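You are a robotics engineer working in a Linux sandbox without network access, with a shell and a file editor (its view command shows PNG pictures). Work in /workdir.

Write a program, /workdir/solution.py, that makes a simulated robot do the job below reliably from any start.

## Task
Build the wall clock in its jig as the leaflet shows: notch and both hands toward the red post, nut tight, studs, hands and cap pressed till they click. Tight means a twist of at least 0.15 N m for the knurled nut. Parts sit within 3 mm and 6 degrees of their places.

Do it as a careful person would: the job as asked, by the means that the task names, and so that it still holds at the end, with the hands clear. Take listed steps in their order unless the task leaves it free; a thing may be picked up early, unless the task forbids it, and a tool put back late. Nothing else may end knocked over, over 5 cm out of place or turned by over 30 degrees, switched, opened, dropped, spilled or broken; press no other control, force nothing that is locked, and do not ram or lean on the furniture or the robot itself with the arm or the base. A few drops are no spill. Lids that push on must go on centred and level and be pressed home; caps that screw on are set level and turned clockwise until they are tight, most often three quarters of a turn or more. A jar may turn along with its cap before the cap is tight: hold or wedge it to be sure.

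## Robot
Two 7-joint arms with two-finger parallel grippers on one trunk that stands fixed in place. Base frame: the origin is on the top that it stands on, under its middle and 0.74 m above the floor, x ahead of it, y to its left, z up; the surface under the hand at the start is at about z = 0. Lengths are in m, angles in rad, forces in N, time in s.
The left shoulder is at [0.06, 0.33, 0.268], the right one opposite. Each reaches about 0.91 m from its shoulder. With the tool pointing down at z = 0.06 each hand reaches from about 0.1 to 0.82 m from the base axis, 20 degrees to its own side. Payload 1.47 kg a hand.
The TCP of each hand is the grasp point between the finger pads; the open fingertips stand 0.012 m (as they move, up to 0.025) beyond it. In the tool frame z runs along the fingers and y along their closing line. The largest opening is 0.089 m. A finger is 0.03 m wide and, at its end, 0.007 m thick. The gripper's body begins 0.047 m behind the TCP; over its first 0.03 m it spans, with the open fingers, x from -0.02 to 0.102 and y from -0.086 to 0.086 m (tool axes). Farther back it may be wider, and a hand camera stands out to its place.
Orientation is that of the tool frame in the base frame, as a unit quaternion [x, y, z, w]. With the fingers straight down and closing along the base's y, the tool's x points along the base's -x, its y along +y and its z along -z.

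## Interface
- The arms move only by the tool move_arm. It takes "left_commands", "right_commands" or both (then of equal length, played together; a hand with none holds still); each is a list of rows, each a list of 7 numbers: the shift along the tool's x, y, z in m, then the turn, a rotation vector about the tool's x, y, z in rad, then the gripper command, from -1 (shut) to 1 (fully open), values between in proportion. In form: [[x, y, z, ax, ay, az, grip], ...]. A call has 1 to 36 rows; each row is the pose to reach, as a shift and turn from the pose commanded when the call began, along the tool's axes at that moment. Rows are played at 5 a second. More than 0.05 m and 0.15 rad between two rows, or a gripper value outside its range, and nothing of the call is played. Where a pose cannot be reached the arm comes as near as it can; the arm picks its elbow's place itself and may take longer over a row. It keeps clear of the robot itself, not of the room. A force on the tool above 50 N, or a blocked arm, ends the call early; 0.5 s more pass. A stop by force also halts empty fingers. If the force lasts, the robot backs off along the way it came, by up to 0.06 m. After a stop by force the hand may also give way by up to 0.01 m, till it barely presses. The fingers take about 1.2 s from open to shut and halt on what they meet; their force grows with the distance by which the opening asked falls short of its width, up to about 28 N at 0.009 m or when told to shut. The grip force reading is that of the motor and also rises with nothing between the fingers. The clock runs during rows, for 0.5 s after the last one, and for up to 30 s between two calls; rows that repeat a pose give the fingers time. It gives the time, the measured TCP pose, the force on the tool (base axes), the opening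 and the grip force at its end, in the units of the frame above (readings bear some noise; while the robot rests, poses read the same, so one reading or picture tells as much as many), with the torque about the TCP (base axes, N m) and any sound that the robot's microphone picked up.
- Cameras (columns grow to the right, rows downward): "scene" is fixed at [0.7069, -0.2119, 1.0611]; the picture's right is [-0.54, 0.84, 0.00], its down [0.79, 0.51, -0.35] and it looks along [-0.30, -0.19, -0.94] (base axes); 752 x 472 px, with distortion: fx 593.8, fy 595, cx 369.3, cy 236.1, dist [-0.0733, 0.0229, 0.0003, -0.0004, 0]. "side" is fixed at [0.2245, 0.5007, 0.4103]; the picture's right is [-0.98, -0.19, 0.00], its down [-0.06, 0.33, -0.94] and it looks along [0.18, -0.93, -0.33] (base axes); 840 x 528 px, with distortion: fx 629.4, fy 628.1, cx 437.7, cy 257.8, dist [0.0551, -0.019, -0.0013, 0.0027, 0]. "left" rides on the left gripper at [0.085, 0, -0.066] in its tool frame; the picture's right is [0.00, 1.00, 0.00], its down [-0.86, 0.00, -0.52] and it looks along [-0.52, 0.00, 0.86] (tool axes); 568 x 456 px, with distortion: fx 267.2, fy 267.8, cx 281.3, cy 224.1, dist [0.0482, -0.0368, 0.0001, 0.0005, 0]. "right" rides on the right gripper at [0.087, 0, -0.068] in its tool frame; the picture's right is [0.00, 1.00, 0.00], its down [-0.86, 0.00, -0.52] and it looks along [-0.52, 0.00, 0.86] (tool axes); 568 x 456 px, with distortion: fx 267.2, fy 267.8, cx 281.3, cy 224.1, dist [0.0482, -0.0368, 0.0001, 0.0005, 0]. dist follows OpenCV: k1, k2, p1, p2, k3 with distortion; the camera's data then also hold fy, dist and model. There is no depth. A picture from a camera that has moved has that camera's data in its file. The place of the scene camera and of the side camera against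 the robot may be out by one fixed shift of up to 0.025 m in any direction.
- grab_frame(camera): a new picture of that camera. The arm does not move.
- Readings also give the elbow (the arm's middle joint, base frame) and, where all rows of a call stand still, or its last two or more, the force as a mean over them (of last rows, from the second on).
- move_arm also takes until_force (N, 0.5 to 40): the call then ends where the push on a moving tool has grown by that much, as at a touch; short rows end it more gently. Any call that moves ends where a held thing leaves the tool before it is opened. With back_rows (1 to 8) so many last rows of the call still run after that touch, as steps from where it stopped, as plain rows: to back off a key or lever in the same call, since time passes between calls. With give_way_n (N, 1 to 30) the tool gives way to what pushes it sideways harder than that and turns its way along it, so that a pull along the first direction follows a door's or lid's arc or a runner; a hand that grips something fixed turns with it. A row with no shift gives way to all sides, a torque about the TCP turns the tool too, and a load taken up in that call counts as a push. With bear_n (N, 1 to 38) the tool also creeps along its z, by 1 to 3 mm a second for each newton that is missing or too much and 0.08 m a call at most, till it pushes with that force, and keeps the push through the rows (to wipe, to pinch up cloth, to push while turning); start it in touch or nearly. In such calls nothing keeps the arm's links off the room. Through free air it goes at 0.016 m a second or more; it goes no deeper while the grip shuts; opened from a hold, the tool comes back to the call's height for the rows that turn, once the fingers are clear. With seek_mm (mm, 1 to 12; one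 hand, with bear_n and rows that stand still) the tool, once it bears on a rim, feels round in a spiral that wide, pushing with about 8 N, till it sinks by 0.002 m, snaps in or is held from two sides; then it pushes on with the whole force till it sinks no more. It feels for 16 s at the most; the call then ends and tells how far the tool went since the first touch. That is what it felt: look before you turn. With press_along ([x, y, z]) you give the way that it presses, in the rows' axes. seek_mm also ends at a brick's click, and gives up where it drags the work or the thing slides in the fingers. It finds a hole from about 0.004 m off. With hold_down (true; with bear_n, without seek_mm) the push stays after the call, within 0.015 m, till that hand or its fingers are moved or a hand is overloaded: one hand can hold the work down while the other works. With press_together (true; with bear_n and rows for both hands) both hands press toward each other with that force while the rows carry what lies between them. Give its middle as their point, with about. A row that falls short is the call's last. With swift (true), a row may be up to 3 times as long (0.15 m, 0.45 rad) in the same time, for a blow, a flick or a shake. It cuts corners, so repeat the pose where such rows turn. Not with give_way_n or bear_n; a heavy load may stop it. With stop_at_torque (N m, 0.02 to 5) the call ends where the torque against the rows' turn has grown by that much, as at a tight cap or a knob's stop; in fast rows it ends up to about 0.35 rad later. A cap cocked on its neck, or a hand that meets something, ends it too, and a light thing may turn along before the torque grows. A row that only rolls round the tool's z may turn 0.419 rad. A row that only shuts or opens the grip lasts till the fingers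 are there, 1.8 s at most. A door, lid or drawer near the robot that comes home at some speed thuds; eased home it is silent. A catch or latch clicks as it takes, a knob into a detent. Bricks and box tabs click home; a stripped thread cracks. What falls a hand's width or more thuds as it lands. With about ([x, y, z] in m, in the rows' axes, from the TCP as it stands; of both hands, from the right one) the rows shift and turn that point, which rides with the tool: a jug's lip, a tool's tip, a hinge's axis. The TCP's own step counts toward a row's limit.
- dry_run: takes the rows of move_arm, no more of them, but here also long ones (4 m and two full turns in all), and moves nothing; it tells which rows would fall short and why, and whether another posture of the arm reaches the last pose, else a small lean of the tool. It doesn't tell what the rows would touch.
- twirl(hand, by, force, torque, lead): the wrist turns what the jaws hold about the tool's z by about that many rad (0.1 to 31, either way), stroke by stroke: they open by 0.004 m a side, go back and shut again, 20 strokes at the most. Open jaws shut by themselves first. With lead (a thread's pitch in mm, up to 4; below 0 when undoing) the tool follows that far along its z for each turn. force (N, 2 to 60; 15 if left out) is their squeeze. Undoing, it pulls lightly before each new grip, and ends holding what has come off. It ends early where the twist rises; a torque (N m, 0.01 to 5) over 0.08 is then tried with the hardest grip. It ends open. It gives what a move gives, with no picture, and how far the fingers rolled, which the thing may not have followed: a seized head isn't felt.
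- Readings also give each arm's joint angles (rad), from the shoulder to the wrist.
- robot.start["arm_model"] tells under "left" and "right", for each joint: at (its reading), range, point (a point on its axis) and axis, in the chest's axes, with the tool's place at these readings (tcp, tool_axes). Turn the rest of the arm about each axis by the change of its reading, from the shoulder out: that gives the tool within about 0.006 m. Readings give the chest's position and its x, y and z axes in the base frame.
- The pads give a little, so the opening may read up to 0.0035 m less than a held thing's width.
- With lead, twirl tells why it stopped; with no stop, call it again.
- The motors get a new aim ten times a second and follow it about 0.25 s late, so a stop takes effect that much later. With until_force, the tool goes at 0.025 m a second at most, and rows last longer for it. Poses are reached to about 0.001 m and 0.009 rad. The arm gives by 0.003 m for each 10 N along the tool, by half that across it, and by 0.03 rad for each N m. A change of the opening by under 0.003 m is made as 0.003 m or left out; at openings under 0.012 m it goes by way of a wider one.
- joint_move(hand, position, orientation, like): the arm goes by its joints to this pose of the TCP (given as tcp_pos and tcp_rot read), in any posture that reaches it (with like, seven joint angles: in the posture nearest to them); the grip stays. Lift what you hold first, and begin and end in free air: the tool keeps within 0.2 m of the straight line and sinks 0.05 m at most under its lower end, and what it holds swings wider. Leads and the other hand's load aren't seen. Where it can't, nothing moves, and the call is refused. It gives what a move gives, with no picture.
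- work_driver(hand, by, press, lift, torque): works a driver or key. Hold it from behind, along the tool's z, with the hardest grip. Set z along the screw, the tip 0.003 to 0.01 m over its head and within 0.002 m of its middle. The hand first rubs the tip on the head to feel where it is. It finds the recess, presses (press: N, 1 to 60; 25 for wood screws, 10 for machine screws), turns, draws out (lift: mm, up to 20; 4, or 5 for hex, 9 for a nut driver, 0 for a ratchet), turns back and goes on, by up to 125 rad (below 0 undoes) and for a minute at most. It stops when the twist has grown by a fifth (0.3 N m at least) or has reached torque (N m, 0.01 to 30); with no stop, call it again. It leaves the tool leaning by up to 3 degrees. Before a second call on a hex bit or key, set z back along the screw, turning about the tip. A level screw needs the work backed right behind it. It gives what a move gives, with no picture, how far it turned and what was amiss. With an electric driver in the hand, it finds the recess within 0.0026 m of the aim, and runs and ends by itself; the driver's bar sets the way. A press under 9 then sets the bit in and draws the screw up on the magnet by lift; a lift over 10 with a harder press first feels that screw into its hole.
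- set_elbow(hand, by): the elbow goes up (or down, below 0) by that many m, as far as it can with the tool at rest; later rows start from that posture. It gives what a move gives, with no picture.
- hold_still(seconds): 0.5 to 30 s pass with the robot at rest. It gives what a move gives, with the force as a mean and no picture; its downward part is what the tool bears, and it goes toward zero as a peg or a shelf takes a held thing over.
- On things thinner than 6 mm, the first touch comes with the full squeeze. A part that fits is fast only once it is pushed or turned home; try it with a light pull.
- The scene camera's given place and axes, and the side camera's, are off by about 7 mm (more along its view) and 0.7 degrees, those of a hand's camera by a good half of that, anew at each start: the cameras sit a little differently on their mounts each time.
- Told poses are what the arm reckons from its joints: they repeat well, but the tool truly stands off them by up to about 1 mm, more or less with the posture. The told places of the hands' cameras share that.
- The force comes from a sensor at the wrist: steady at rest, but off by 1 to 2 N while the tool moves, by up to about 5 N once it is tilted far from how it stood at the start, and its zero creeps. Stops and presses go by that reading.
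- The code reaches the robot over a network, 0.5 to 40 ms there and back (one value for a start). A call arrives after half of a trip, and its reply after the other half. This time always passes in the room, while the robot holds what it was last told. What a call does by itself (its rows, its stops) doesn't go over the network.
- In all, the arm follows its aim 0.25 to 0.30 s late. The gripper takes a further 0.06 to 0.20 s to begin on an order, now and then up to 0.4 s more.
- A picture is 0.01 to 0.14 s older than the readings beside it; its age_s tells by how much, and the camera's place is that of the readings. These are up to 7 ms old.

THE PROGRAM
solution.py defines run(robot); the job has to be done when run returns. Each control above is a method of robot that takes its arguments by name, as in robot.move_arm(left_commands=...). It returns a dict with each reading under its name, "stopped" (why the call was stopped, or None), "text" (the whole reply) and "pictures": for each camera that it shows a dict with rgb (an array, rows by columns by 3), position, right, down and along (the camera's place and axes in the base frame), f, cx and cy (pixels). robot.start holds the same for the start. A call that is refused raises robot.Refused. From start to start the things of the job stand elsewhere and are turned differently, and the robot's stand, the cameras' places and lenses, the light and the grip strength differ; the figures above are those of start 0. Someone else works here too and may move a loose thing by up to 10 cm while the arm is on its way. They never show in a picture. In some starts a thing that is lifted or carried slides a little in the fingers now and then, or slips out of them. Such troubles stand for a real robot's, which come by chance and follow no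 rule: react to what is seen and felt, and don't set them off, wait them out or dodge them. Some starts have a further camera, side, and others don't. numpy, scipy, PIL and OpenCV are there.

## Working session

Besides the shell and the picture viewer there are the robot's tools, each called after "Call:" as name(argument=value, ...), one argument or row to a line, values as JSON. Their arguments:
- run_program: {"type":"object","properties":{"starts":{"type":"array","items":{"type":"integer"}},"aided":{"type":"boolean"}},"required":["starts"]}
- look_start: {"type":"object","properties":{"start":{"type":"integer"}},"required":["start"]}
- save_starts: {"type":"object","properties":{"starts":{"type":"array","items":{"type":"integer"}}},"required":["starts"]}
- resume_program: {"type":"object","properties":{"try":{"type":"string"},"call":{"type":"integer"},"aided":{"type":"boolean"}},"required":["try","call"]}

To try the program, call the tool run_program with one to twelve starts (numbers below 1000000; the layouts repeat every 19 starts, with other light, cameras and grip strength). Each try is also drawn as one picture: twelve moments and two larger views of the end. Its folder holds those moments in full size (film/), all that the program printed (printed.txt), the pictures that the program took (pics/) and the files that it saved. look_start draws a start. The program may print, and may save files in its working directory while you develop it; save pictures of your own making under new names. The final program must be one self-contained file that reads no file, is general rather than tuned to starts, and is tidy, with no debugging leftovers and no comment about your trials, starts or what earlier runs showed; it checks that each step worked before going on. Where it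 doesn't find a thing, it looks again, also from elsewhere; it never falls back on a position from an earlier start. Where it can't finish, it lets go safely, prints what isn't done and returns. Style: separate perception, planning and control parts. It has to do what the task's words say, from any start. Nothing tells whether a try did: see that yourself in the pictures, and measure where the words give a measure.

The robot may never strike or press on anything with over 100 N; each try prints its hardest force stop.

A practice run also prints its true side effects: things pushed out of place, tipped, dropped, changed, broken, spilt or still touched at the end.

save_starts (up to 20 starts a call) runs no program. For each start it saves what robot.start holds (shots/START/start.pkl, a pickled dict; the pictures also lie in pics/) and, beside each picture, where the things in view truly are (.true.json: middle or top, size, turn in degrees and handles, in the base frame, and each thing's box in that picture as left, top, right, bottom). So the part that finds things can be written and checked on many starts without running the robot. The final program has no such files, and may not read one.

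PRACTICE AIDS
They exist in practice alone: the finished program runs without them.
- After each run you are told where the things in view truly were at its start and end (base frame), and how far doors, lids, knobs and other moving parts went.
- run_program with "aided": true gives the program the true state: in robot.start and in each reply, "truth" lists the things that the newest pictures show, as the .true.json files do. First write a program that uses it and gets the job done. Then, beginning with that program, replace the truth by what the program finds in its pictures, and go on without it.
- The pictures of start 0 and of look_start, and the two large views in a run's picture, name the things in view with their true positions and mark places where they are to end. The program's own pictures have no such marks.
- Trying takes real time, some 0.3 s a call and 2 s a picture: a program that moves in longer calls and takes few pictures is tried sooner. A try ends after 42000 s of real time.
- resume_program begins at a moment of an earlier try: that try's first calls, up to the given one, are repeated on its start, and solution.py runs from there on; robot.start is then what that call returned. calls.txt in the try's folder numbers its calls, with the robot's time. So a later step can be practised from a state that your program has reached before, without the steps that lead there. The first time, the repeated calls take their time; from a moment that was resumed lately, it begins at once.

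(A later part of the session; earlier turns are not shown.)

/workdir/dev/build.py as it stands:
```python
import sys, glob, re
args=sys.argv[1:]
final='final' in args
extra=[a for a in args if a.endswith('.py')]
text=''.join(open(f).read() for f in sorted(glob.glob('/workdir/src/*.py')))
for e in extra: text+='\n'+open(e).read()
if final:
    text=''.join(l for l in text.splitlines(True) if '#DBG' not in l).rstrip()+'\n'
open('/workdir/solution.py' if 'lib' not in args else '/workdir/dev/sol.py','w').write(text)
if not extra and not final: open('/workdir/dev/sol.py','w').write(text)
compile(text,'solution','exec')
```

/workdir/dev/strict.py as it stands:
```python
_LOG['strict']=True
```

```bash
cd /workdir && cat src/30_planning.py src/32_bench.py
```

```text
# ======================================================================================================================
# Planning
# ======================================================================================================================

class Kinematics:
    """Forward and inverse kinematics of one arm, for many postures at a time."""

    def __init__(self, start, side):
        model = start["arm_model"][side]
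        chest = make_pose(start["chest position"], np.array(start["chest axes"], float).T)
        self.reference = np.array(model["at"], float)
        self.limits = np.array(model["range"], float)
        self.points = place(chest, model["point"])
        self.axes = unit(np.array(model["axis"], float) @ chest[:3, :3].T)
        self.shoulder = self.points[0]
        self.tool = chest @ make_pose(model["tcp"], Rotation.from_matrix(np.array(model["tool_axes"]).T).as_matrix())
        self.cross = np.cross(self.axes[:, None], -np.eye(3))
        elbow, wrist = self.points[3], self.points[5]
        forearm = self.axes[4] * ((elbow - wrist) @ self.axes[4])
        self.link_balls = [(2, self.shoulder + share * (self.points[2] - self.shoulder), 0.075) for share in (0.4, 0.7)]
        self.link_balls += [(3, elbow, 0.105), (3, wrist + 0.85 * forearm, 0.075)]
        self.link_balls += [(4, wrist + share * forearm, 0.06) for share in (0.6, 0.4, 0.2)]
        self.link_balls += [(5, wrist + share * self.axes[5], 0.048) for share in (-0.04, 0.0, 0.04)]

    def links(self, postures):
        """How each link has moved away from the reference posture: (n, 7, 4, 4)."""
        angles = (np.atleast_2d(postures) - self.reference)[..., None, None]
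        steps = np.tile(np.eye(4), (len(angles), 7, 1, 1))
        steps[..., :3, :3] += np.sin(angles) * self.cross + (1 - np.cos(angles)) * (self.cross @ self.cross)
        steps[..., :3, 3] = self.points - np.einsum("njab,jb->nja", steps[..., :3, :3], self.points)
        for joint in range(1, 7):
            steps[:, joint] = steps[:, joint - 1] @ steps[:, joint]
        return steps

    def forward(self, postures):
        return self.links(postures)[:, 6] @ self.tool

    def balls(self, postures, tool_balls):
        """Centres (n, m, 3) and radii (m) of the spheres that fill the arm's links and then the tool."""
        links = self.links(postures)
        tools = links[:, 6] @ self.tool
        on_links = np.stack([links[:, j, :3, :3] @ point + links[:, j, :3, 3] for j, point, _ in self.link_balls], 1)
        on_tool = np.einsum("nab,mb->nma", tools[:, :3, :3], tool_balls[:, :3]) + tools[:, None, :3, 3]
        return np.concatenate([on_links, on_tool], 1), np.r_[[r for _, _, r in self.link_balls], tool_balls[:, 3]]

    def jacobian(self, links, tips):
        """How the joints move and turn the tool's tip; turns count as the way of a point 0.25 m out."""
        axes = np.einsum("njab,jb->nja", links[..., :3, :3], self.axes)
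        points = np.einsum("njab,jb->nja", links[..., :3, :3], self.points) + links[..., :3, 3]
        return np.concatenate([np.cross(axes, tips[:, None] - points), 0.25 * axes], 2).transpose(0, 2, 1)

    def compliance(self, posture):
        """The matrix that tells how far the TCP shifts and turns under a force and a torque."""
        jacobian = self.jacobian(self.links(posture), self.forward(posture)[:, :3, 3])[0] * np.repeat([1, 4], 3)[:, None]
        return 1.35e-3 * jacobian @ jacobian.T + np.diag(np.repeat([2.2e-4, 0.03], 3))

    def solve(self, targets, seeds, steps=45, settle=0.12):
        """Postures for the target poses, from one seed each, and whether they reach them."""
        postures = np.array(seeds, float)
        low, high = self.limits.T
        for step in range(steps):
            links = self.links(postures)
            tools = links[:, 6] @ self.tool
            error = np.c_[targets[:, :3, 3] - tools[:, :3, 3],
                          0.25 * turn_of(targets[:, :3, :3] @ tools[:, :3, :3].transpose(0, 2, 1))]
            jacobian = self.jacobian(links, tools[:, :3, 3])
            wish = np.maximum(low + 0.45 - postures, 0) - np.maximum(postures - high + 0.45, 0)
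            wish[:, 2] -= settle * (postures[:, 2] - seeds[:, 2])
            wish *= step < steps - 8
            rest = error - np.einsum("nij,nj->ni", jacobian, wish)
            weights = np.linalg.solve(jacobian @ jacobian.transpose(0, 2, 1) + 2e-4 * np.eye(6), rest[..., None])
            change = wish + (jacobian.transpose(0, 2, 1) @ weights)[..., 0]
            change /= np.maximum(1, np.abs(change).max(1, keepdims=True) / 0.4)
            postures = np.clip(postures + change, low + 0.08, high - 0.08)
        return postures, np.linalg.norm(error, axis=1) < 5e-4

    def seeds(self, target):
        """Elbow-up postures that face the target, with the wrist set in various ways."""
        wrist = place(target, (0, 0, -0.25)) - self.shoulder
        facing = np.arctan2(wrist[1], wrist[0]) * np.sign(self.axes[0, 2])
        wrists = [(0.0, 1.2)] if target[2, 2] < -0.8 else [(0.0, 1.2), (0.0, -0.6), (1.5, 1.2), (-1.5, 1.2)]
        shapes = [(0.0, 0.1, swivel, 2.0, roll, pitch) for swivel in (0.0, -0.7, 0.7) for roll, pitch in wrists]
        if np.hypot(*wrist[:2]) < 0.3:  # close in, the hand hangs under the forearm
            shapes += [(-side * 1.2 * swivel, -0.4, side * swivel, 2.7, -side * (3.1 - swivel), -0.7)
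                       for side in (-1, 1) for swivel in (0.4, 0.8)]
        return np.array([(facing + shape[0], *shape[1:], spin) for shape in shapes for spin in (-2.0, 0.0, 2.0)])


class Planner:
    """Finds postures and joint paths that keep the arm, the gripper and its load clear of the room."""

    LINK_MARGIN = 0.012

    def __init__(self, kinematics):
        self.kinematics = kinematics
        shoulder = kinematics.shoulder
        self.own_base = [Column(shoulder, 0.068, 0, 0.17), Ball(shoulder, 0.105)]
        self.no_hand_zone = [Column(shoulder, 0.079, 0, 0.17), Column(shoulder, 0.089, 0.05, 0.17), Ball(shoulder, 0.137)]

    def clearance(self, postures, tool_balls, solids):
        """The least gap between the arm and the solids in each posture; the links count as a little thicker."""
        centres, radii = self.kinematics.balls(postures, tool_balls)
        gaps, hand = distance_to(solids, centres), len(self.kinematics.link_balls)
        gaps[:, 5:hand] = np.minimum(gaps[:, 5:hand], distance_to(self.own_base, centres[:, 5:hand]))
        gaps[:, hand:] = np.minimum(gaps[:, hand:], distance_to(self.no_hand_zone, centres[:, hand:]))
        gaps[:, :hand] -= self.LINK_MARGIN
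        return (gaps - radii).min(1)

    def strain(self, postures):
        """How awkward postures are: elbow swung out, joints near their limits, arm stretched."""
        low, high = self.kinematics.limits.T
        room = np.minimum(postures - low, high - postures)
        return (0.6 * postures[:, 2] ** 2 + 12 * (np.maximum(0.45 - room, 0) ** 2).sum(1)
                + 6 * np.maximum(0.75 - postures[:, 3], 0) ** 2)

    def postures(self, chains, tool_balls, solids, near, margin=0.0, travel_cost=0.03):
        """For each chain of poses that the arm is to pass in one sweep: (cost, postures), or (inf, None)."""
        chains = np.array(chains)
        seeds = [self.kinematics.seeds(chain[0]) for chain in chains]
        owner = np.repeat(np.arange(len(chains)), [len(group) for group in seeds])
        postures, cost, found = np.concatenate(seeds), np.zeros(len(owner)), []
        for stage in range(chains.shape[1]):
            before = postures
            postures, good = self.kinematics.solve(chains[owner, stage], before, steps=20 if stage else 45)
            if stage:
                good &= np.abs(postures - before).max(1) < 1.0
            if good.any():
                good[good] = self.clearance(postures[good], tool_balls, solids) > margin
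            found = [earlier[good] for earlier in found + [postures]]
            owner, postures = owner[good], postures[good]
            cost = np.maximum(cost[good], self.strain(postures))
            if not len(owner):
                return [(np.inf, None)] * len(chains)
        cost += travel_cost * np.abs(found[0] - near).sum(1)
        best = [(np.inf, None)] * len(chains)
        for index in np.argsort(-cost):
            best[owner[index]] = (cost[index], [stage[index] for stage in found])
        return best

    def path(self, start, goal, tool_balls, solids, loaded, margin=0.012):
        """Postures between which straight joint moves lead from start to goal, or None."""
        at_start, at_goal = self.clearance(np.array([start, goal]), tool_balls, solids) - 0.001

        def free(first, last):
            line = np.linspace(first, last, int(np.abs(last - first).max() / 0.035) + 2)
            needed = np.minimum(margin, np.minimum(at_start + 0.02 * np.abs(line - start).max(1),
                                                   at_goal + 0.02 * np.abs(line - goal).max(1)))
            return bool(np.all(self.clearance(line, tool_balls, solids) > needed))

        route = self.low_path(start, goal, free) if loaded else None
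        if route is not None:
            return route
        if free(start, goal):
            return [start, goal]
        for rise in (0.04, 0.1, 0.18, 0.28):
            ends = np.array([start, goal])
            above, reached = self.kinematics.solve(make_pose(rise * Z) @ self.kinematics.forward(ends), ends)
            route = [start, *above[reached], goal]
            if all(free(*leg) for leg in zip(route, route[1:])):
                return self.shorten(route, free)
        return self.explore(start, goal, free)

    def low_path(self, start, goal, free):
        """A route on which the TCP goes nearly straight and no higher than it must, as suits carrying, or None."""
        line = np.linspace(start, goal, int(np.abs(goal - start)[:6].max() / 0.5) + 4)
        tools = self.kinematics.forward(line)
        first, last = tools[[0, -1], :3, 3]
        for height in max(first[2], last[2]) + np.array([0.0, 0.025, 0.05, 0.09]):
            def low_and_free(*leg):
                points = self.kinematics.forward(np.linspace(*leg, 7))[:, :3, 3]
                bulge = np.linalg.norm((points - np.linspace(points[0], points[-1], 7))[:, :2], axis=1).max()
                return points[:, 2].max() < height + 0.025 and bulge < 0.06 and free(*leg)

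            shares = np.linspace(0, 1, len(line) - 2)[:, None]
            tools[1:-1, :3, 3] = (first + shares * (last - first)) * (1, 1, 0) + height * Z
            postures, reached = self.kinematics.solve(tools[1:-1], line[1:-1])
            route = [start, *postures[reached], goal]
            if all(np.abs(leg[1] - leg[0])[:6].max() < 1.2 and low_and_free(*leg) for leg in zip(route, route[1:])):
                return self.shorten(route, low_and_free)
        return None

    def explore(self, start, goal, free):
        """Grows a random tree from either end until the two meet."""
        random = np.random.default_rng(0)
        low, high = self.kinematics.limits.T
        low = np.maximum(low + 0.1, np.minimum(start, goal) - 0.9)
        high = np.minimum(high - 0.1, np.maximum(start, goal) + 0.9)
        trees = [[[start]], [[goal]]]
        for attempt in range(700):
            mine, other = trees[attempt % 2], trees[1 - attempt % 2]
            aim = random.uniform(low, high)
            branch = min(mine, key=lambda route: np.linalg.norm(route[-1] - aim))
            node = branch[-1] + (aim - branch[-1]) * min(1, random.uniform(0.2, 1.0) / np.linalg.norm(aim - branch[-1]))
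            if not free(branch[-1], node):
                continue
            mine.append(branch + [node])
            partner = min(other, key=lambda route: np.linalg.norm(route[-1] - node))
            if free(node, partner[-1]):
                route = mine[-1] + partner[::-1]
                return self.shorten(route[::-1] if attempt % 2 else route, free)
        return None

    @staticmethod
    def shorten(route, free):
        short, index = [route[0]], 0
        while index < len(route) - 1:
            index = next(ahead for ahead in range(len(route) - 1, index, -1)
                         if ahead == index + 1 or free(route[index], route[ahead]))
            short.append(route[index])
        return short


def viewpoint(target, distance, azimuth, elevation):
    """The tool pose from which the hand camera sees a target, well clear of the fingers in the picture."""
    tool = hand_down(np.zeros(3), azimuth, np.pi / 2 - elevation - CAMERA_SLANT + 0.21)
    eye = target + distance * (heading(azimuth) * np.cos(elevation) + Z * np.sin(elevation))
    return shifted(tool, eye - place(tool, CAMERA_PLACE))


def gripper_solids(tools, opening):
    """The spheres of the gripper, at these poses, that come near the bench top."""
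    balls = gripper_balls(opening)
    return [Ball(centre, radius) for tool in tools for centre, radius in zip(place(tool, balls[:, :3]), balls[:, 3])
            if centre[2] - radius < 0.04]


def leaflet_solid(leaflet, spare=0.0):
    length = LEAFLET_TOP * np.hypot(1, LEAFLET_SLOPE)
    return Box.spanning(leaflet @ make_pose(turn=np.arctan(LEAFLET_SLOPE) * Y),
                        (-0.003, -LEAFLET_HALF_WIDTH - 0.005 - spare, 0), (0.2, LEAFLET_HALF_WIDTH + 0.005 + spare, length + 0.01))


class Bench:
    """What is known of the things on the bench. The work area is laid out in the jig's frame."""

    AREA_LOW, AREA_HIGH = (-0.31, -0.58), (0.31, 0.4)

    def __init__(self, jig):
        self.jig = self.shaft = jig
        self.board = self.leaflet = self.stand = None
        self.face = None  # while it lies on its stand
        self.dial = None  # the face once it is in the jig
        self.fittings = []  # solids of what has been mounted above the face
        self.waiting = {}  # poses of the parts that came on the board
        self.loose = []
        self.reserved = []  # space that loose parts have to stay out of
        self.other_arm = []
        self.surprises = []  # where the arm has met something that is not on the map

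    @property
    def face_seat(self):
        """The pose of the face's underside with its hole on the shaft and its notch round the red post."""
        toward = place(self.jig, (*RED_POST, 0)) - self.shaft[:3, 3]
        return flat_pose(*self.shaft[:2, 3], np.arctan2(toward[1], toward[0]), FACE.seat)

    def room(self):
        """The bench top, the robot's trunk, and the space round the work area, which is taken to be occupied."""
        return [Box.spanning(np.eye(4), (-2, -2, -1), (2, 2, 0)),
                Column(np.zeros(2), 0.025, 0, 1), Column(np.zeros(2), 0.052, 0, 0.085),
                Box.spanning(np.eye(4), (-0.13, -0.032, 0.08), (0.072, 0.032, 0.112)),
                Box.spanning(self.jig, (0.46, -2, 0), (1, 2, 2)), Box.spanning(self.jig, (-1, -2, 0), (1, -1.17, 2)),
                Box.spanning(self.jig, (-0.1, 0.42, 0), (1, 2, 0.06)), Box.spanning(self.jig, (-0.12, 0.58, 0), (1, 2, 0.3))]

    def things(self, but=None):
        """The things of the job, apart from the loose parts."""
        solids = jig_solids(self.jig) + self.fittings
        solids += [solid for part, pose in self.waiting.items() if part is not but for solid in part_solids(part, pose)]
        if self.board is not None:
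            solids += board_solids(self.board)
        if self.leaflet is not None:
            solids.append(leaflet_solid(self.leaflet))
        if self.stand is not None:
            solids.append(Column(self.stand, STAND_RADIUS, 0, STAND_TOP))
        for face in (self.face, self.dial):
            if face is not None and face is not but:
                solids.append(Column(face[:2, 3], FACE_RADIUS, face[2, 3] - FACE_THICKNESS, face[2, 3]))
        return solids

    def obstacles(self, but=None):
        solids = self.room() + self.things(but) + self.other_arm + self.surprises
        solids += [item.ball for item in self.loose if item is not but]
        if self.leaflet is None:
            solids.append(leaflet_solid(self.jig @ flat_pose(0.12, 0), 0.15))
        if self.board is None or self.stand is None:
            solids.append(Box.spanning(self.jig, (*self.AREA_LOW, 0), (*self.AREA_HIGH, 0.05)))
        return solids

    def level(self, points):
        """The height of the surface on which a loose part would lie at these points."""
        points = np.asarray(points, float)
        level = np.zeros(points.shape[:-1])
        for solid in jig_solids(self.jig)[:1] + (board_solids(self.board)[:1] if self.board is not None else []):
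            inside = solid.distance(points * (1, 1, 0) + solid.pose[2, 3] * Z) < 0
            level = np.where(inside, 2 * solid.half[2], level)
        return level

    def level_under(self, item):
        """The height of the surface that a loose part rests on, which may be a higher one than that under its middle."""
        levels = self.level(item.centre + np.array([(0, 0, 0), *ring(0.004, 0)]))
        return float(levels[np.argmin(np.abs(levels - item.body.underside(item.pose)))])

    def neighbours(self, item):
        return [other.ball for other in self.loose if other is not item]

    def elbow_room(self, item):
        return float(distance_to(self.neighbours(item) + self.things(), item.centre))

    def crowding(self, tools, opening):
        """How many loose parts the gripper would run into at these poses."""
        solids = gripper_solids(tools, opening)
        return sum(distance_to(solids, item.centre) < item.body.reach + 0.003 for item in self.loose)

    def reserve(self, passes):
        self.reserved = [ball for tool, opening in passes for ball in gripper_solids([tool], opening)]

    def surface(self, cell, low=AREA_LOW, high=AREA_HIGH):
        """A grid of points on the surfaces of a part of the work area."""
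        steps = [np.arange(start, end, cell) for start, end in zip(low, high)]
        grid = place(self.jig, np.stack(np.meshgrid(*steps, [0.0], indexing="ij"), -1)[:, :, 0])
        grid[..., 2] = self.level(grid)
        return grid

    def in_the_way(self, item):
        """Whether a loose part lies where the face would hinder its pick, or where the hand has to pass."""
        room = 0.17 if item.body is STUD_BODY else 0.135
        return (np.linalg.norm((item.centre - self.jig[:3, 3])[:2]) < room
                or distance_to(self.reserved, item.centre) < item.body.reach + 0.006)

    def free_spots(self, near, shoulder):
        """Open spots on the bench top, within easy reach, at which to put a loose part down; the nearest first."""
        spots = self.surface(0.02, (-0.24, -0.52), (0.3, 0.36)).reshape(-1, 3)
        solids = self.obstacles()[1:] + [Column(shoulder, 0.068, 0, 1)]
        reach = np.linalg.norm((spots - shoulder)[:, :2], axis=1)
        spots = spots[(distance_to(solids + self.reserved, spots + 0.008 * Z) > 0.042) & (distance_to(solids, spots + 0.17 * Z) > 0.11)
                      & (np.linalg.norm(spots - self.jig[:3, 3], axis=1) > 0.19) & (reach > 0.27) & (reach < 0.72)]
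        return spots[np.argsort(np.linalg.norm(spots - near, axis=1))]
```

```bash
cd /workdir && cat src/34_grasps.py; python3 dev/build.py dev/strict.py
```

```text
# ----------------------------------------------------------------------------------------------------------------------
# Grasps
# ----------------------------------------------------------------------------------------------------------------------

TIP = fingertip(0.015)
ALL_ROUND = np.arange(12) * np.pi / 6
PAD_END = TIP - 0.002
STUD_OFFSET = -0.0115  # a stud is held at the pads' edge, so that its pin stands clear of the fingers


@dataclass
class Grasp:
    tool: np.ndarray
    width: float  # of the part between the pads
    gap: float = 0.011  # by how much more the jaws are open before they shut
    cost: float = 0.0
    spare: float = 0.001  # the fingertips feel for what the part lies on and stay this far off it; None if they don't
    from_above: bool = False  # whether the hand comes straight down rather than along its fingers

    @property
    def way(self):
        return -Z if self.from_above else self.tool[:3, 2]

    def back(self, distance):
        return shifted(self.tool, -distance * self.way)

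    def chain(self):
        """Above the part, and at the part with enough lift for the clearance from its support not to count."""
        return [self.back(0.025), shifted(self.tool, 0.0025 * Z)]

    def following(self, old, new):
        """The grasp after its part has turned out to lie at the new pose rather than the old one."""
        tool = turned(self.tool, old[:3, 3], turn_of(new @ inverse(old)) * Z)
        return replace(self, tool=shifted(tool, (new - old)[:3, 3] * (1, 1, 0)))


def fingers_at(point, yaw, lean=0.0, offset=0.0):
    """The tool pose that has a point between the fingertips, `offset` from their middle toward the camera."""
    return hand_down(point, yaw, lean) @ make_pose((-offset, 0, -TIP))


def lowest_corner(tool):
    return place(tool, [(-FINGER_HALF_WIDTH, 0, TIP), (FINGER_HALF_WIDTH, 0, TIP)])[:, 2].min()


def squared(held):
    """The pose of a part in the tool frame once the pads have centred it and turned its flanks to themselves."""
    axis, side = held[:3, 2], Y * np.sign(held[1, 1] + 1e-9)
    if abs(axis[1]) > 0.7:
        return held
    axis = unit(axis * (1, 0, 1))
    return make_pose(held[:3, 3] * (1, 0, 1), np.array([np.cross(side, axis), side, axis]).T)


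def part_grasps(part, pose, solids):
    """The grasps of a flat part, however it lies, that bring the pads far enough down its edges.

    The pads end short of the fingertips, so on a bare surface only the corners of far-leaning fingers get a hold."""
    solids = [solid for solid in solids if solid.distance(pose[:3, 3]) < 0.3]
    width, gap = 2 * part.radius, 0.012
    balls = np.r_[gripper_balls(width + gap), gripper_balls(width)]
    if part.blade:
        yaws = np.arctan2(-pose[0, 1], pose[1, 1]) + ALL_ROUND[::6]
    else:
        yaws = yaw_of(pose) + ALL_ROUND if abs(pose[2, 2]) > 0.98 else np.arctan2(pose[1, 2], pose[0, 2]) + ALL_ROUND[::6]
    slants = ((0.0, 0.0), (-0.2, -0.009), (0.2, 0.009), (-0.6, -0.013), (0.6, 0.013), (-1.15, -0.0214))
    sinks = np.linspace(0, max(part.height / 2 - part.tips, 0.0025), 13)
    grasps = []
    for (rank, x), yaw, (lean, offset) in itertools.product(enumerate(part.grips), yaws, slants):
        edge = place(pose, x * X + np.linspace(0, part.height, 21)[:, None] * Z)
        tool = fingers_at(edge[10], yaw, lean, offset)
        tool = shifted(tool, (edge[10, 2] - lowest_corner(tool)) * Z)
        centres = place(tool, balls[:, :3]) - np.r_[-0.02, -0.01, sinks][:, None, None] * Z
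        free = int(np.cumprod((distance_to(solids, centres) - balls[:, 3]).min(1) > -0.0005).sum()) - 2
        if free > 0:
            tool, grounded = shifted(tool, -sinks[free - 1] * Z), free < len(sinks)
            across, _, along = place(inverse(tool), edge).T
            hold = part.height * np.mean((np.abs(across) < FINGER_HALF_WIDTH) & (along < PAD_END))
            if hold > 0.0006:
                cost = 2.2 * abs(lean) ** 0.5 + 1500 * max(0.0018 - hold, 0) + 0.5 * grounded + 0.2 * rank
                grasps.append(Grasp(tool, width, gap, cost, 0.0 if grounded else None, True))
    return sorted(grasps, key=lambda grasp: grasp.cost)[:40]


def mounting_grasps(item, level):
    """The grasps in which a loose part can be mounted; there are none if it lies the wrong way."""
    foot = item.centre * (1, 1, 0) + (level + 0.001) * Z
    if item.body is STUD_BODY:
        tools = [fingers_at(foot, np.arctan2(item.axis[1], item.axis[0]), 0, STUD_OFFSET)] if abs(item.axis[2]) < 0.15 else []
    else:
        tools = [fingers_at(foot + 0.001 * Z, yaw) for yaw in ALL_ROUND] if item.axis[2] > 0.98 else []
    return [Grasp(tool, item.body.width) for tool in tools]


def bites(item):
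    """The ways for the jaws to shut on a loose part: yaws, turns away from them, line of touch, width and cost."""
    body, along = item.body, np.arctan2(item.axis[1], item.axis[0])
    flank = place(item.pose, np.linspace(0, body.height, 21)[:, None] * Z)
    if abs(item.axis[2]) > 0.97:
        yield [0.0], np.arange(48) * np.pi / 24, flank, body.width, np.zeros(48)
    else:
        turns = np.array([0, -0.2, 0.2, -0.4, 0.4] if body is STUD_BODY else [0.0])
        yield [along, along + np.pi], turns, flank, body.width, 2 * np.abs(turns)
    if body is STUD_BODY and abs(item.axis[2]) < 0.15:
        ends = place(item.pose, (body.height - STUD_PIN) / 2 * Z) + np.linspace(-0.002, 0.002, 9)[:, None] * Z
        yield [along - np.pi / 2, along + np.pi / 2], np.zeros(1), ends, body.height + STUD_PIN, np.full(1, 0.8)


def shifting_grasps(item, level, gap, solids, count=60):
    """The best grasps of any kind, the jaws open by `gap` more than the part is wide, that keep the gripper clear."""
    solids = [solid for solid in solids if solid.distance(item.centre) < 0.3]
    best_offset = STUD_OFFSET if item.body is STUD_BODY and abs(item.axis[2]) > 0.97 else 0.0
    grasps = []
    for yaws, turns, touch, width, turn_costs in bites(item):
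        middle, balls = touch.mean(0), gripper_balls(width + gap)
        spins = np.array([turned(np.eye(4), middle, turn * Z) for turn in turns])
        for yaw, lean, offset, lift in itertools.product(yaws, np.arange(-3, 4) * 0.3,
                                                         (0, -0.006, 0.006, -0.0105, 0.0105, -0.013, 0.013), (0.001, 0.003, 0.005)):
            tool = fingers_at(middle, yaw, lean, offset)
            tool = tool @ make_pose(Z * (lowest_corner(tool) - level - lift) / np.cos(lean))
            x, _, z = place(inverse(tool), touch).T
            hold = np.linalg.norm(touch[-1] - touch[0]) * np.mean((np.abs(x) < FINGER_HALF_WIDTH - 0.002) & (z < PAD_END))
            if hold > 0.0035:
                tools = spins @ tool
                centres = np.einsum("nab,mb->nma", tools[:, :3, :3], balls[:, :3]) + tools[:, None, :3, 3] + 0.0025 * Z
                clearances = (distance_to(solids, centres) - balls[:, 3]).min(1)
                costs = (0.8 * abs(lean) + 25 * abs(offset - best_offset) + 150 * max(0.007 - hold, 0) + turn_costs
                         + 400 * np.maximum(0.003 - clearances, 0))
                grasps += [Grasp(tools[index], width, gap, costs[index]) for index in np.flatnonzero(clearances > 0.0002)]
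    chosen = {}
    for grasp in sorted(grasps, key=lambda grasp: grasp.cost):
        chosen.setdefault(tuple(np.round(2.5 * grasp.tool[:3, ::2]).flat), grasp)
    return list(chosen.values())[:count]


def setting_down(body, held):
    """Tool poses, best first, that set a part down at the origin so that it comes to rest the right way."""
    options = []
    for lean in np.arange(-23, 19) * 0.05:
        tool = hand_down(np.zeros(3), 0.0, lean)
        tool = shifted(tool, -place(tool @ held, body.middle))
        underside, upness = body.underside(tool @ held), np.arccos(abs((tool @ held)[2, 2]))
        floor = min(underside, lowest_corner(tool))
        tilt = max(np.pi / 2 - upness - 0.45 * (abs(held[2, 2]) > 0.8), 0) if body is STUD_BODY else upness
        options.append((6 * tilt + 150 * (underside - floor) + 0.1 * abs(lean), shifted(tool, -floor * Z)))
    return [tool for _, tool in sorted(options, key=lambda option: option[0])[:2]]


@dataclass
class Pinch:
    """A way to take the face by its rim: at an angle from the notch, with the tool's y up (1) or down (-1)."""
    angle: float
    side: int

    OPENING, DEPTH, PITCH, TILT, CARRY = 0.018, 0.016, np.radians(22), np.radians(8), 0.122

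    def tool(self, face, pitch=0.0, depth=DEPTH):
        out, up = heading(self.angle), self.side * Z
        rim = out * FACE_RADIUS - FACE_THICKNESS / 2 * Z
        flat = make_pose(rim + out * (TIP - depth), np.array([np.cross(out, up), up, -out]).T)
        return face @ turned(flat, rim, pitch * np.cross(out, Z))

    def scoop(self, face, share):
        """The stand is too low for a level hand, so the hand comes in pitched and tips the face up to meet it."""
        out = heading(self.angle)
        tipped = face @ turned(np.eye(4), -out * STAND_RADIUS - FACE_THICKNESS * Z, share * self.TILT * np.cross(out, Z))
        return self.tool(tipped, (1 - share) * self.PITCH)

    def chain(self, face, seat):
        """From before the face on its stand to behind the face on its seat."""
        lifted, over = (shifted(pose, (self.CARRY - pose[2, 3]) * Z) for pose in (face, seat))
        halfway = flat_pose(*(lifted + over)[:2, 3] / 2, yaw_of(lifted + over), self.CARRY)
        return [self.tool(face, self.PITCH, -0.015), self.scoop(face, 0), self.scoop(face, 1),
                self.tool(lifted), self.tool(halfway), *self.ending(seat)]

    def ending(self, seat):
        """Over the seat, on it, and drawn back from it."""
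        face = shifted(seat, FACE_THICKNESS * Z)
        return [self.tool(shifted(face, (self.CARRY - face[2, 3]) * Z)), self.tool(face), self.tool(face, depth=-0.008)]


def notch_hook(face, turn, height, side, flip):
    """The tool pose that has one finger of the jaws, open by 0.05, in the notch of a face turned on its stand."""
    return face @ flat_pose(0, 0, turn) @ hand_down((0.1095, side * 0.0285, fingertip(0.05) + height), flip)


class HoleSearch:
    """Works out how a held part is off from the places and heights at which it was stopped on its way down.

    Each barrier is given by the height of its top, its x in the part's frame and the play that the part has on it."""

    def __init__(self, barriers, spreads):
        self.barriers = sorted(barriers, reverse=True)
        random = np.random.default_rng(0)
        self.errors = random.normal(size=(4000, 3)) * spreads * random.choice([1, 2, 4], (4000, 1))
        self.weights = np.exp(-0.3 * np.linalg.norm(self.errors / np.maximum(spreads, 1e-9), axis=1))

    def is_through(self, height):
        return height < self.barriers[-1][0] - 0.0025

    def explains(self, height):
        return any(abs(top - height) < 0.0018 for top, _, _ in self.barriers)

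    def chances(self, offsets):
        """For each barrier, error and offset (x, y, yaw), the chance of passing."""
        x, y, yaw = np.moveaxis(self.errors + np.asarray(offsets)[..., None, :], -1, 0)
        return np.array([0.5 + 0.47 * np.tanh((play + 0.0002 - np.hypot(x, y + arm * yaw)) / 0.0003) for _, arm, play in self.barriers])

    def stopped(self, offset, height):
        """Takes a stop into account and tells the offset to try next."""
        index = int(np.argmin([abs(top - height) for top, _, _ in self.barriers]))
        chances = self.chances(offset)
        self.weights = self.weights * chances[:index].prod(0) * (1 - chances[index])
        self.weights /= self.weights.sum()
        trials = -self.errors[np.random.default_rng(0).choice(len(self.errors), 150, p=self.weights)]
        return trials[np.argmax(self.chances(trials).prod(0) @ self.weights)]


def shaft_barriers(hole, seat):
    """The steps of the shaft that a part with this hole has to pass."""
    return [(top, 0.0, max(hole - radius, 0.0003)) for radius, top in SHAFT_STEPS if top > seat + 0.002]
```

Call:
run_program(
  starts=[3,17],
  aided=true,
)

```text
start 3: the program ran to its end; ended at 401 s after 281 calls; force stops 0; side effects: none; picture: runs/030_start3/film.png
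truly, at the start (base frame, m): steel hanger middle [0.217, 0.189, 0.023], turned 135.0 degrees; rubber washer middle [0.346, 0.318, 0.024], turned -135.0 degrees; poured clock face middle [0.686, 0.567, 0.043], turned -132.0 degrees; brass washer middle [0.31, 0.282, 0.023], turned -135.0 degrees; knurled nut middle [0.377, 0.059, 0.005], turned -84.0 degrees; hour stud middle [0.351, 0.484, 0.006], turned 160.0 degrees; hour stud middle [0.294, 0.098, 0.006], turned 28.0 degrees; hour stud middle [0.163, 0.356, 0.006], turned -148.0 degrees; hour stud middle [0.34, 0.421, 0.006], turned -33.0 degrees; short hour hand middle [0.368, 0.259, 0.026], turned 135.0 degrees; long minute hand middle [0.283, 0.174, 0.026], turned 135.0 degrees; white cap middle [0.437, 0.222, 0.006], turned 162.0 degrees; clock movement middle [0.463, 0.428, 0.075], turned -135.0 degrees; drying stand middle [0.686, 0.567, 0.02], turned -132.0 degrees; parts board middle [0.279, 0.244, 0.011], turned -135.0 degrees; leaflet middle [0.674, 0.19, 0.133], turned -145.0 degrees
truly, at the end (base frame, m): steel hanger middle [0.478, 0.413, 0.062], turned -135.0 degrees; rubber washer middle [0.463, 0.428, 0.064], turned -136.0 degrees; poured clock face middle [0.463, 0.429, 0.068], turned -135.0 degrees; brass washer middle [0.464, 0.428, 0.072], turned 135.0 degrees; knurled nut middle [0.429, -0.006, 0.005], turned -88.0 degrees; hour stud middle [0.268, 0.537, 0.006], turned -95.0 degrees; hour stud middle [0.294, 0.098, 0.006], turned 28.0 degrees; hour stud middle [0.163, 0.356, 0.006], turned -148.0 degrees; hour stud middle [0.362, 0.634, 0.006], turned -86.0 degrees; short hour hand middle [0.368, 0.259, 0.026], turned 135.0 degrees; long minute hand middle [0.283, 0.174, 0.026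], turned 135.0 degrees; white cap middle [0.437, 0.222, 0.006], turned 162.0 degrees; parts board middle [0.279, 0.244, 0.011], turned -135.0 degrees; leaflet middle [0.674, 0.19, 0.133], turned -145.0 degrees; clock movement middle [0.464, 0.428, 0.075], turned -135.0 degrees
EXC

start 17: the program ran to its end; ended at 392 s after 287 calls; force stops 0; side effects: none; picture: runs/030_start17/film.png
truly, at the start (base frame, m): steel hanger middle [0.189, -0.146, 0.023], turned 45.0 degrees; rubber washer middle [0.318, -0.276, 0.024], turned 135.0 degrees; poured clock face middle [0.645, -0.452, 0.043], turned 171.0 degrees; brass washer middle [0.281, -0.239, 0.023], turned 135.0 degrees; knurled nut middle [0.218, -0.308, 0.012], turned -19.0 degrees; hour stud middle [0.524, -0.327, 0.006], turned -161.0 degrees; hour stud middle [0.382, -0.458, 0.016], turned 86.0 degrees; hour stud middle [0.113, -0.25, 0.006], turned 24.0 degrees; hour stud middle [0.472, -0.128, 0.006], turned 107.0 degrees; short hour hand middle [0.259, -0.297, 0.026], turned 45.0 degrees; long minute hand middle [0.174, -0.212, 0.026], turned 45.0 degrees; white cap middle [0.364, -0.029, 0.006], turned 36.0 degrees; leaflet middle [0.22, -0.601, 0.133], turned 133.0 degrees; clock movement middle [0.428, -0.392, 0.075], turned 135.0 degrees; parts board middle [0.244, -0.209, 0.011], turned 135.0 degrees
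truly, at the end (base frame, m): steel hanger middle [0.413, -0.407, 0.062], turned 135.0 degrees; rubber washer middle [0.428, -0.392, 0.064], turned 136.0 degrees; poured clock face middle [0.428, -0.392, 0.069], turned 135.0 degrees; brass washer middle [0.427, -0.392, 0.072], turned -7.0 degrees; knurled nut middle [0.218, -0.308, 0.012], turned -19.0 degrees; hour stud middle [0.46, -0.194, 0.006], turned -34.0 degrees; hour stud middle [0.398, -0.592, 0.006], turned 135.0 degrees; hour stud middle [0.113, -0.25, 0.006], turned 24.0 degrees; hour stud middle [0.472, -0.128, 0.006], turned 107.0 degrees; short hour hand middle [0.259, -0.297, 0.026], turned 45.0 degrees; long minute hand middle [0.174, -0.213, 0.026], turned 45.0 degrees; white cap middle [0.364, -0.029, 0.006], turned 36.0 degrees; parts board middle [0.244, -0.209, 0.011], turned 135.0 degrees; clock movement middle [0.427, -0.392, 0.075], turned 135.0 degrees; leaflet middle [0.22, -0.601, 0.133], turned 133.0 degrees; drying stand middle [0.645, -0.452, 0.02], turned 171.0 degrees
EXC
```

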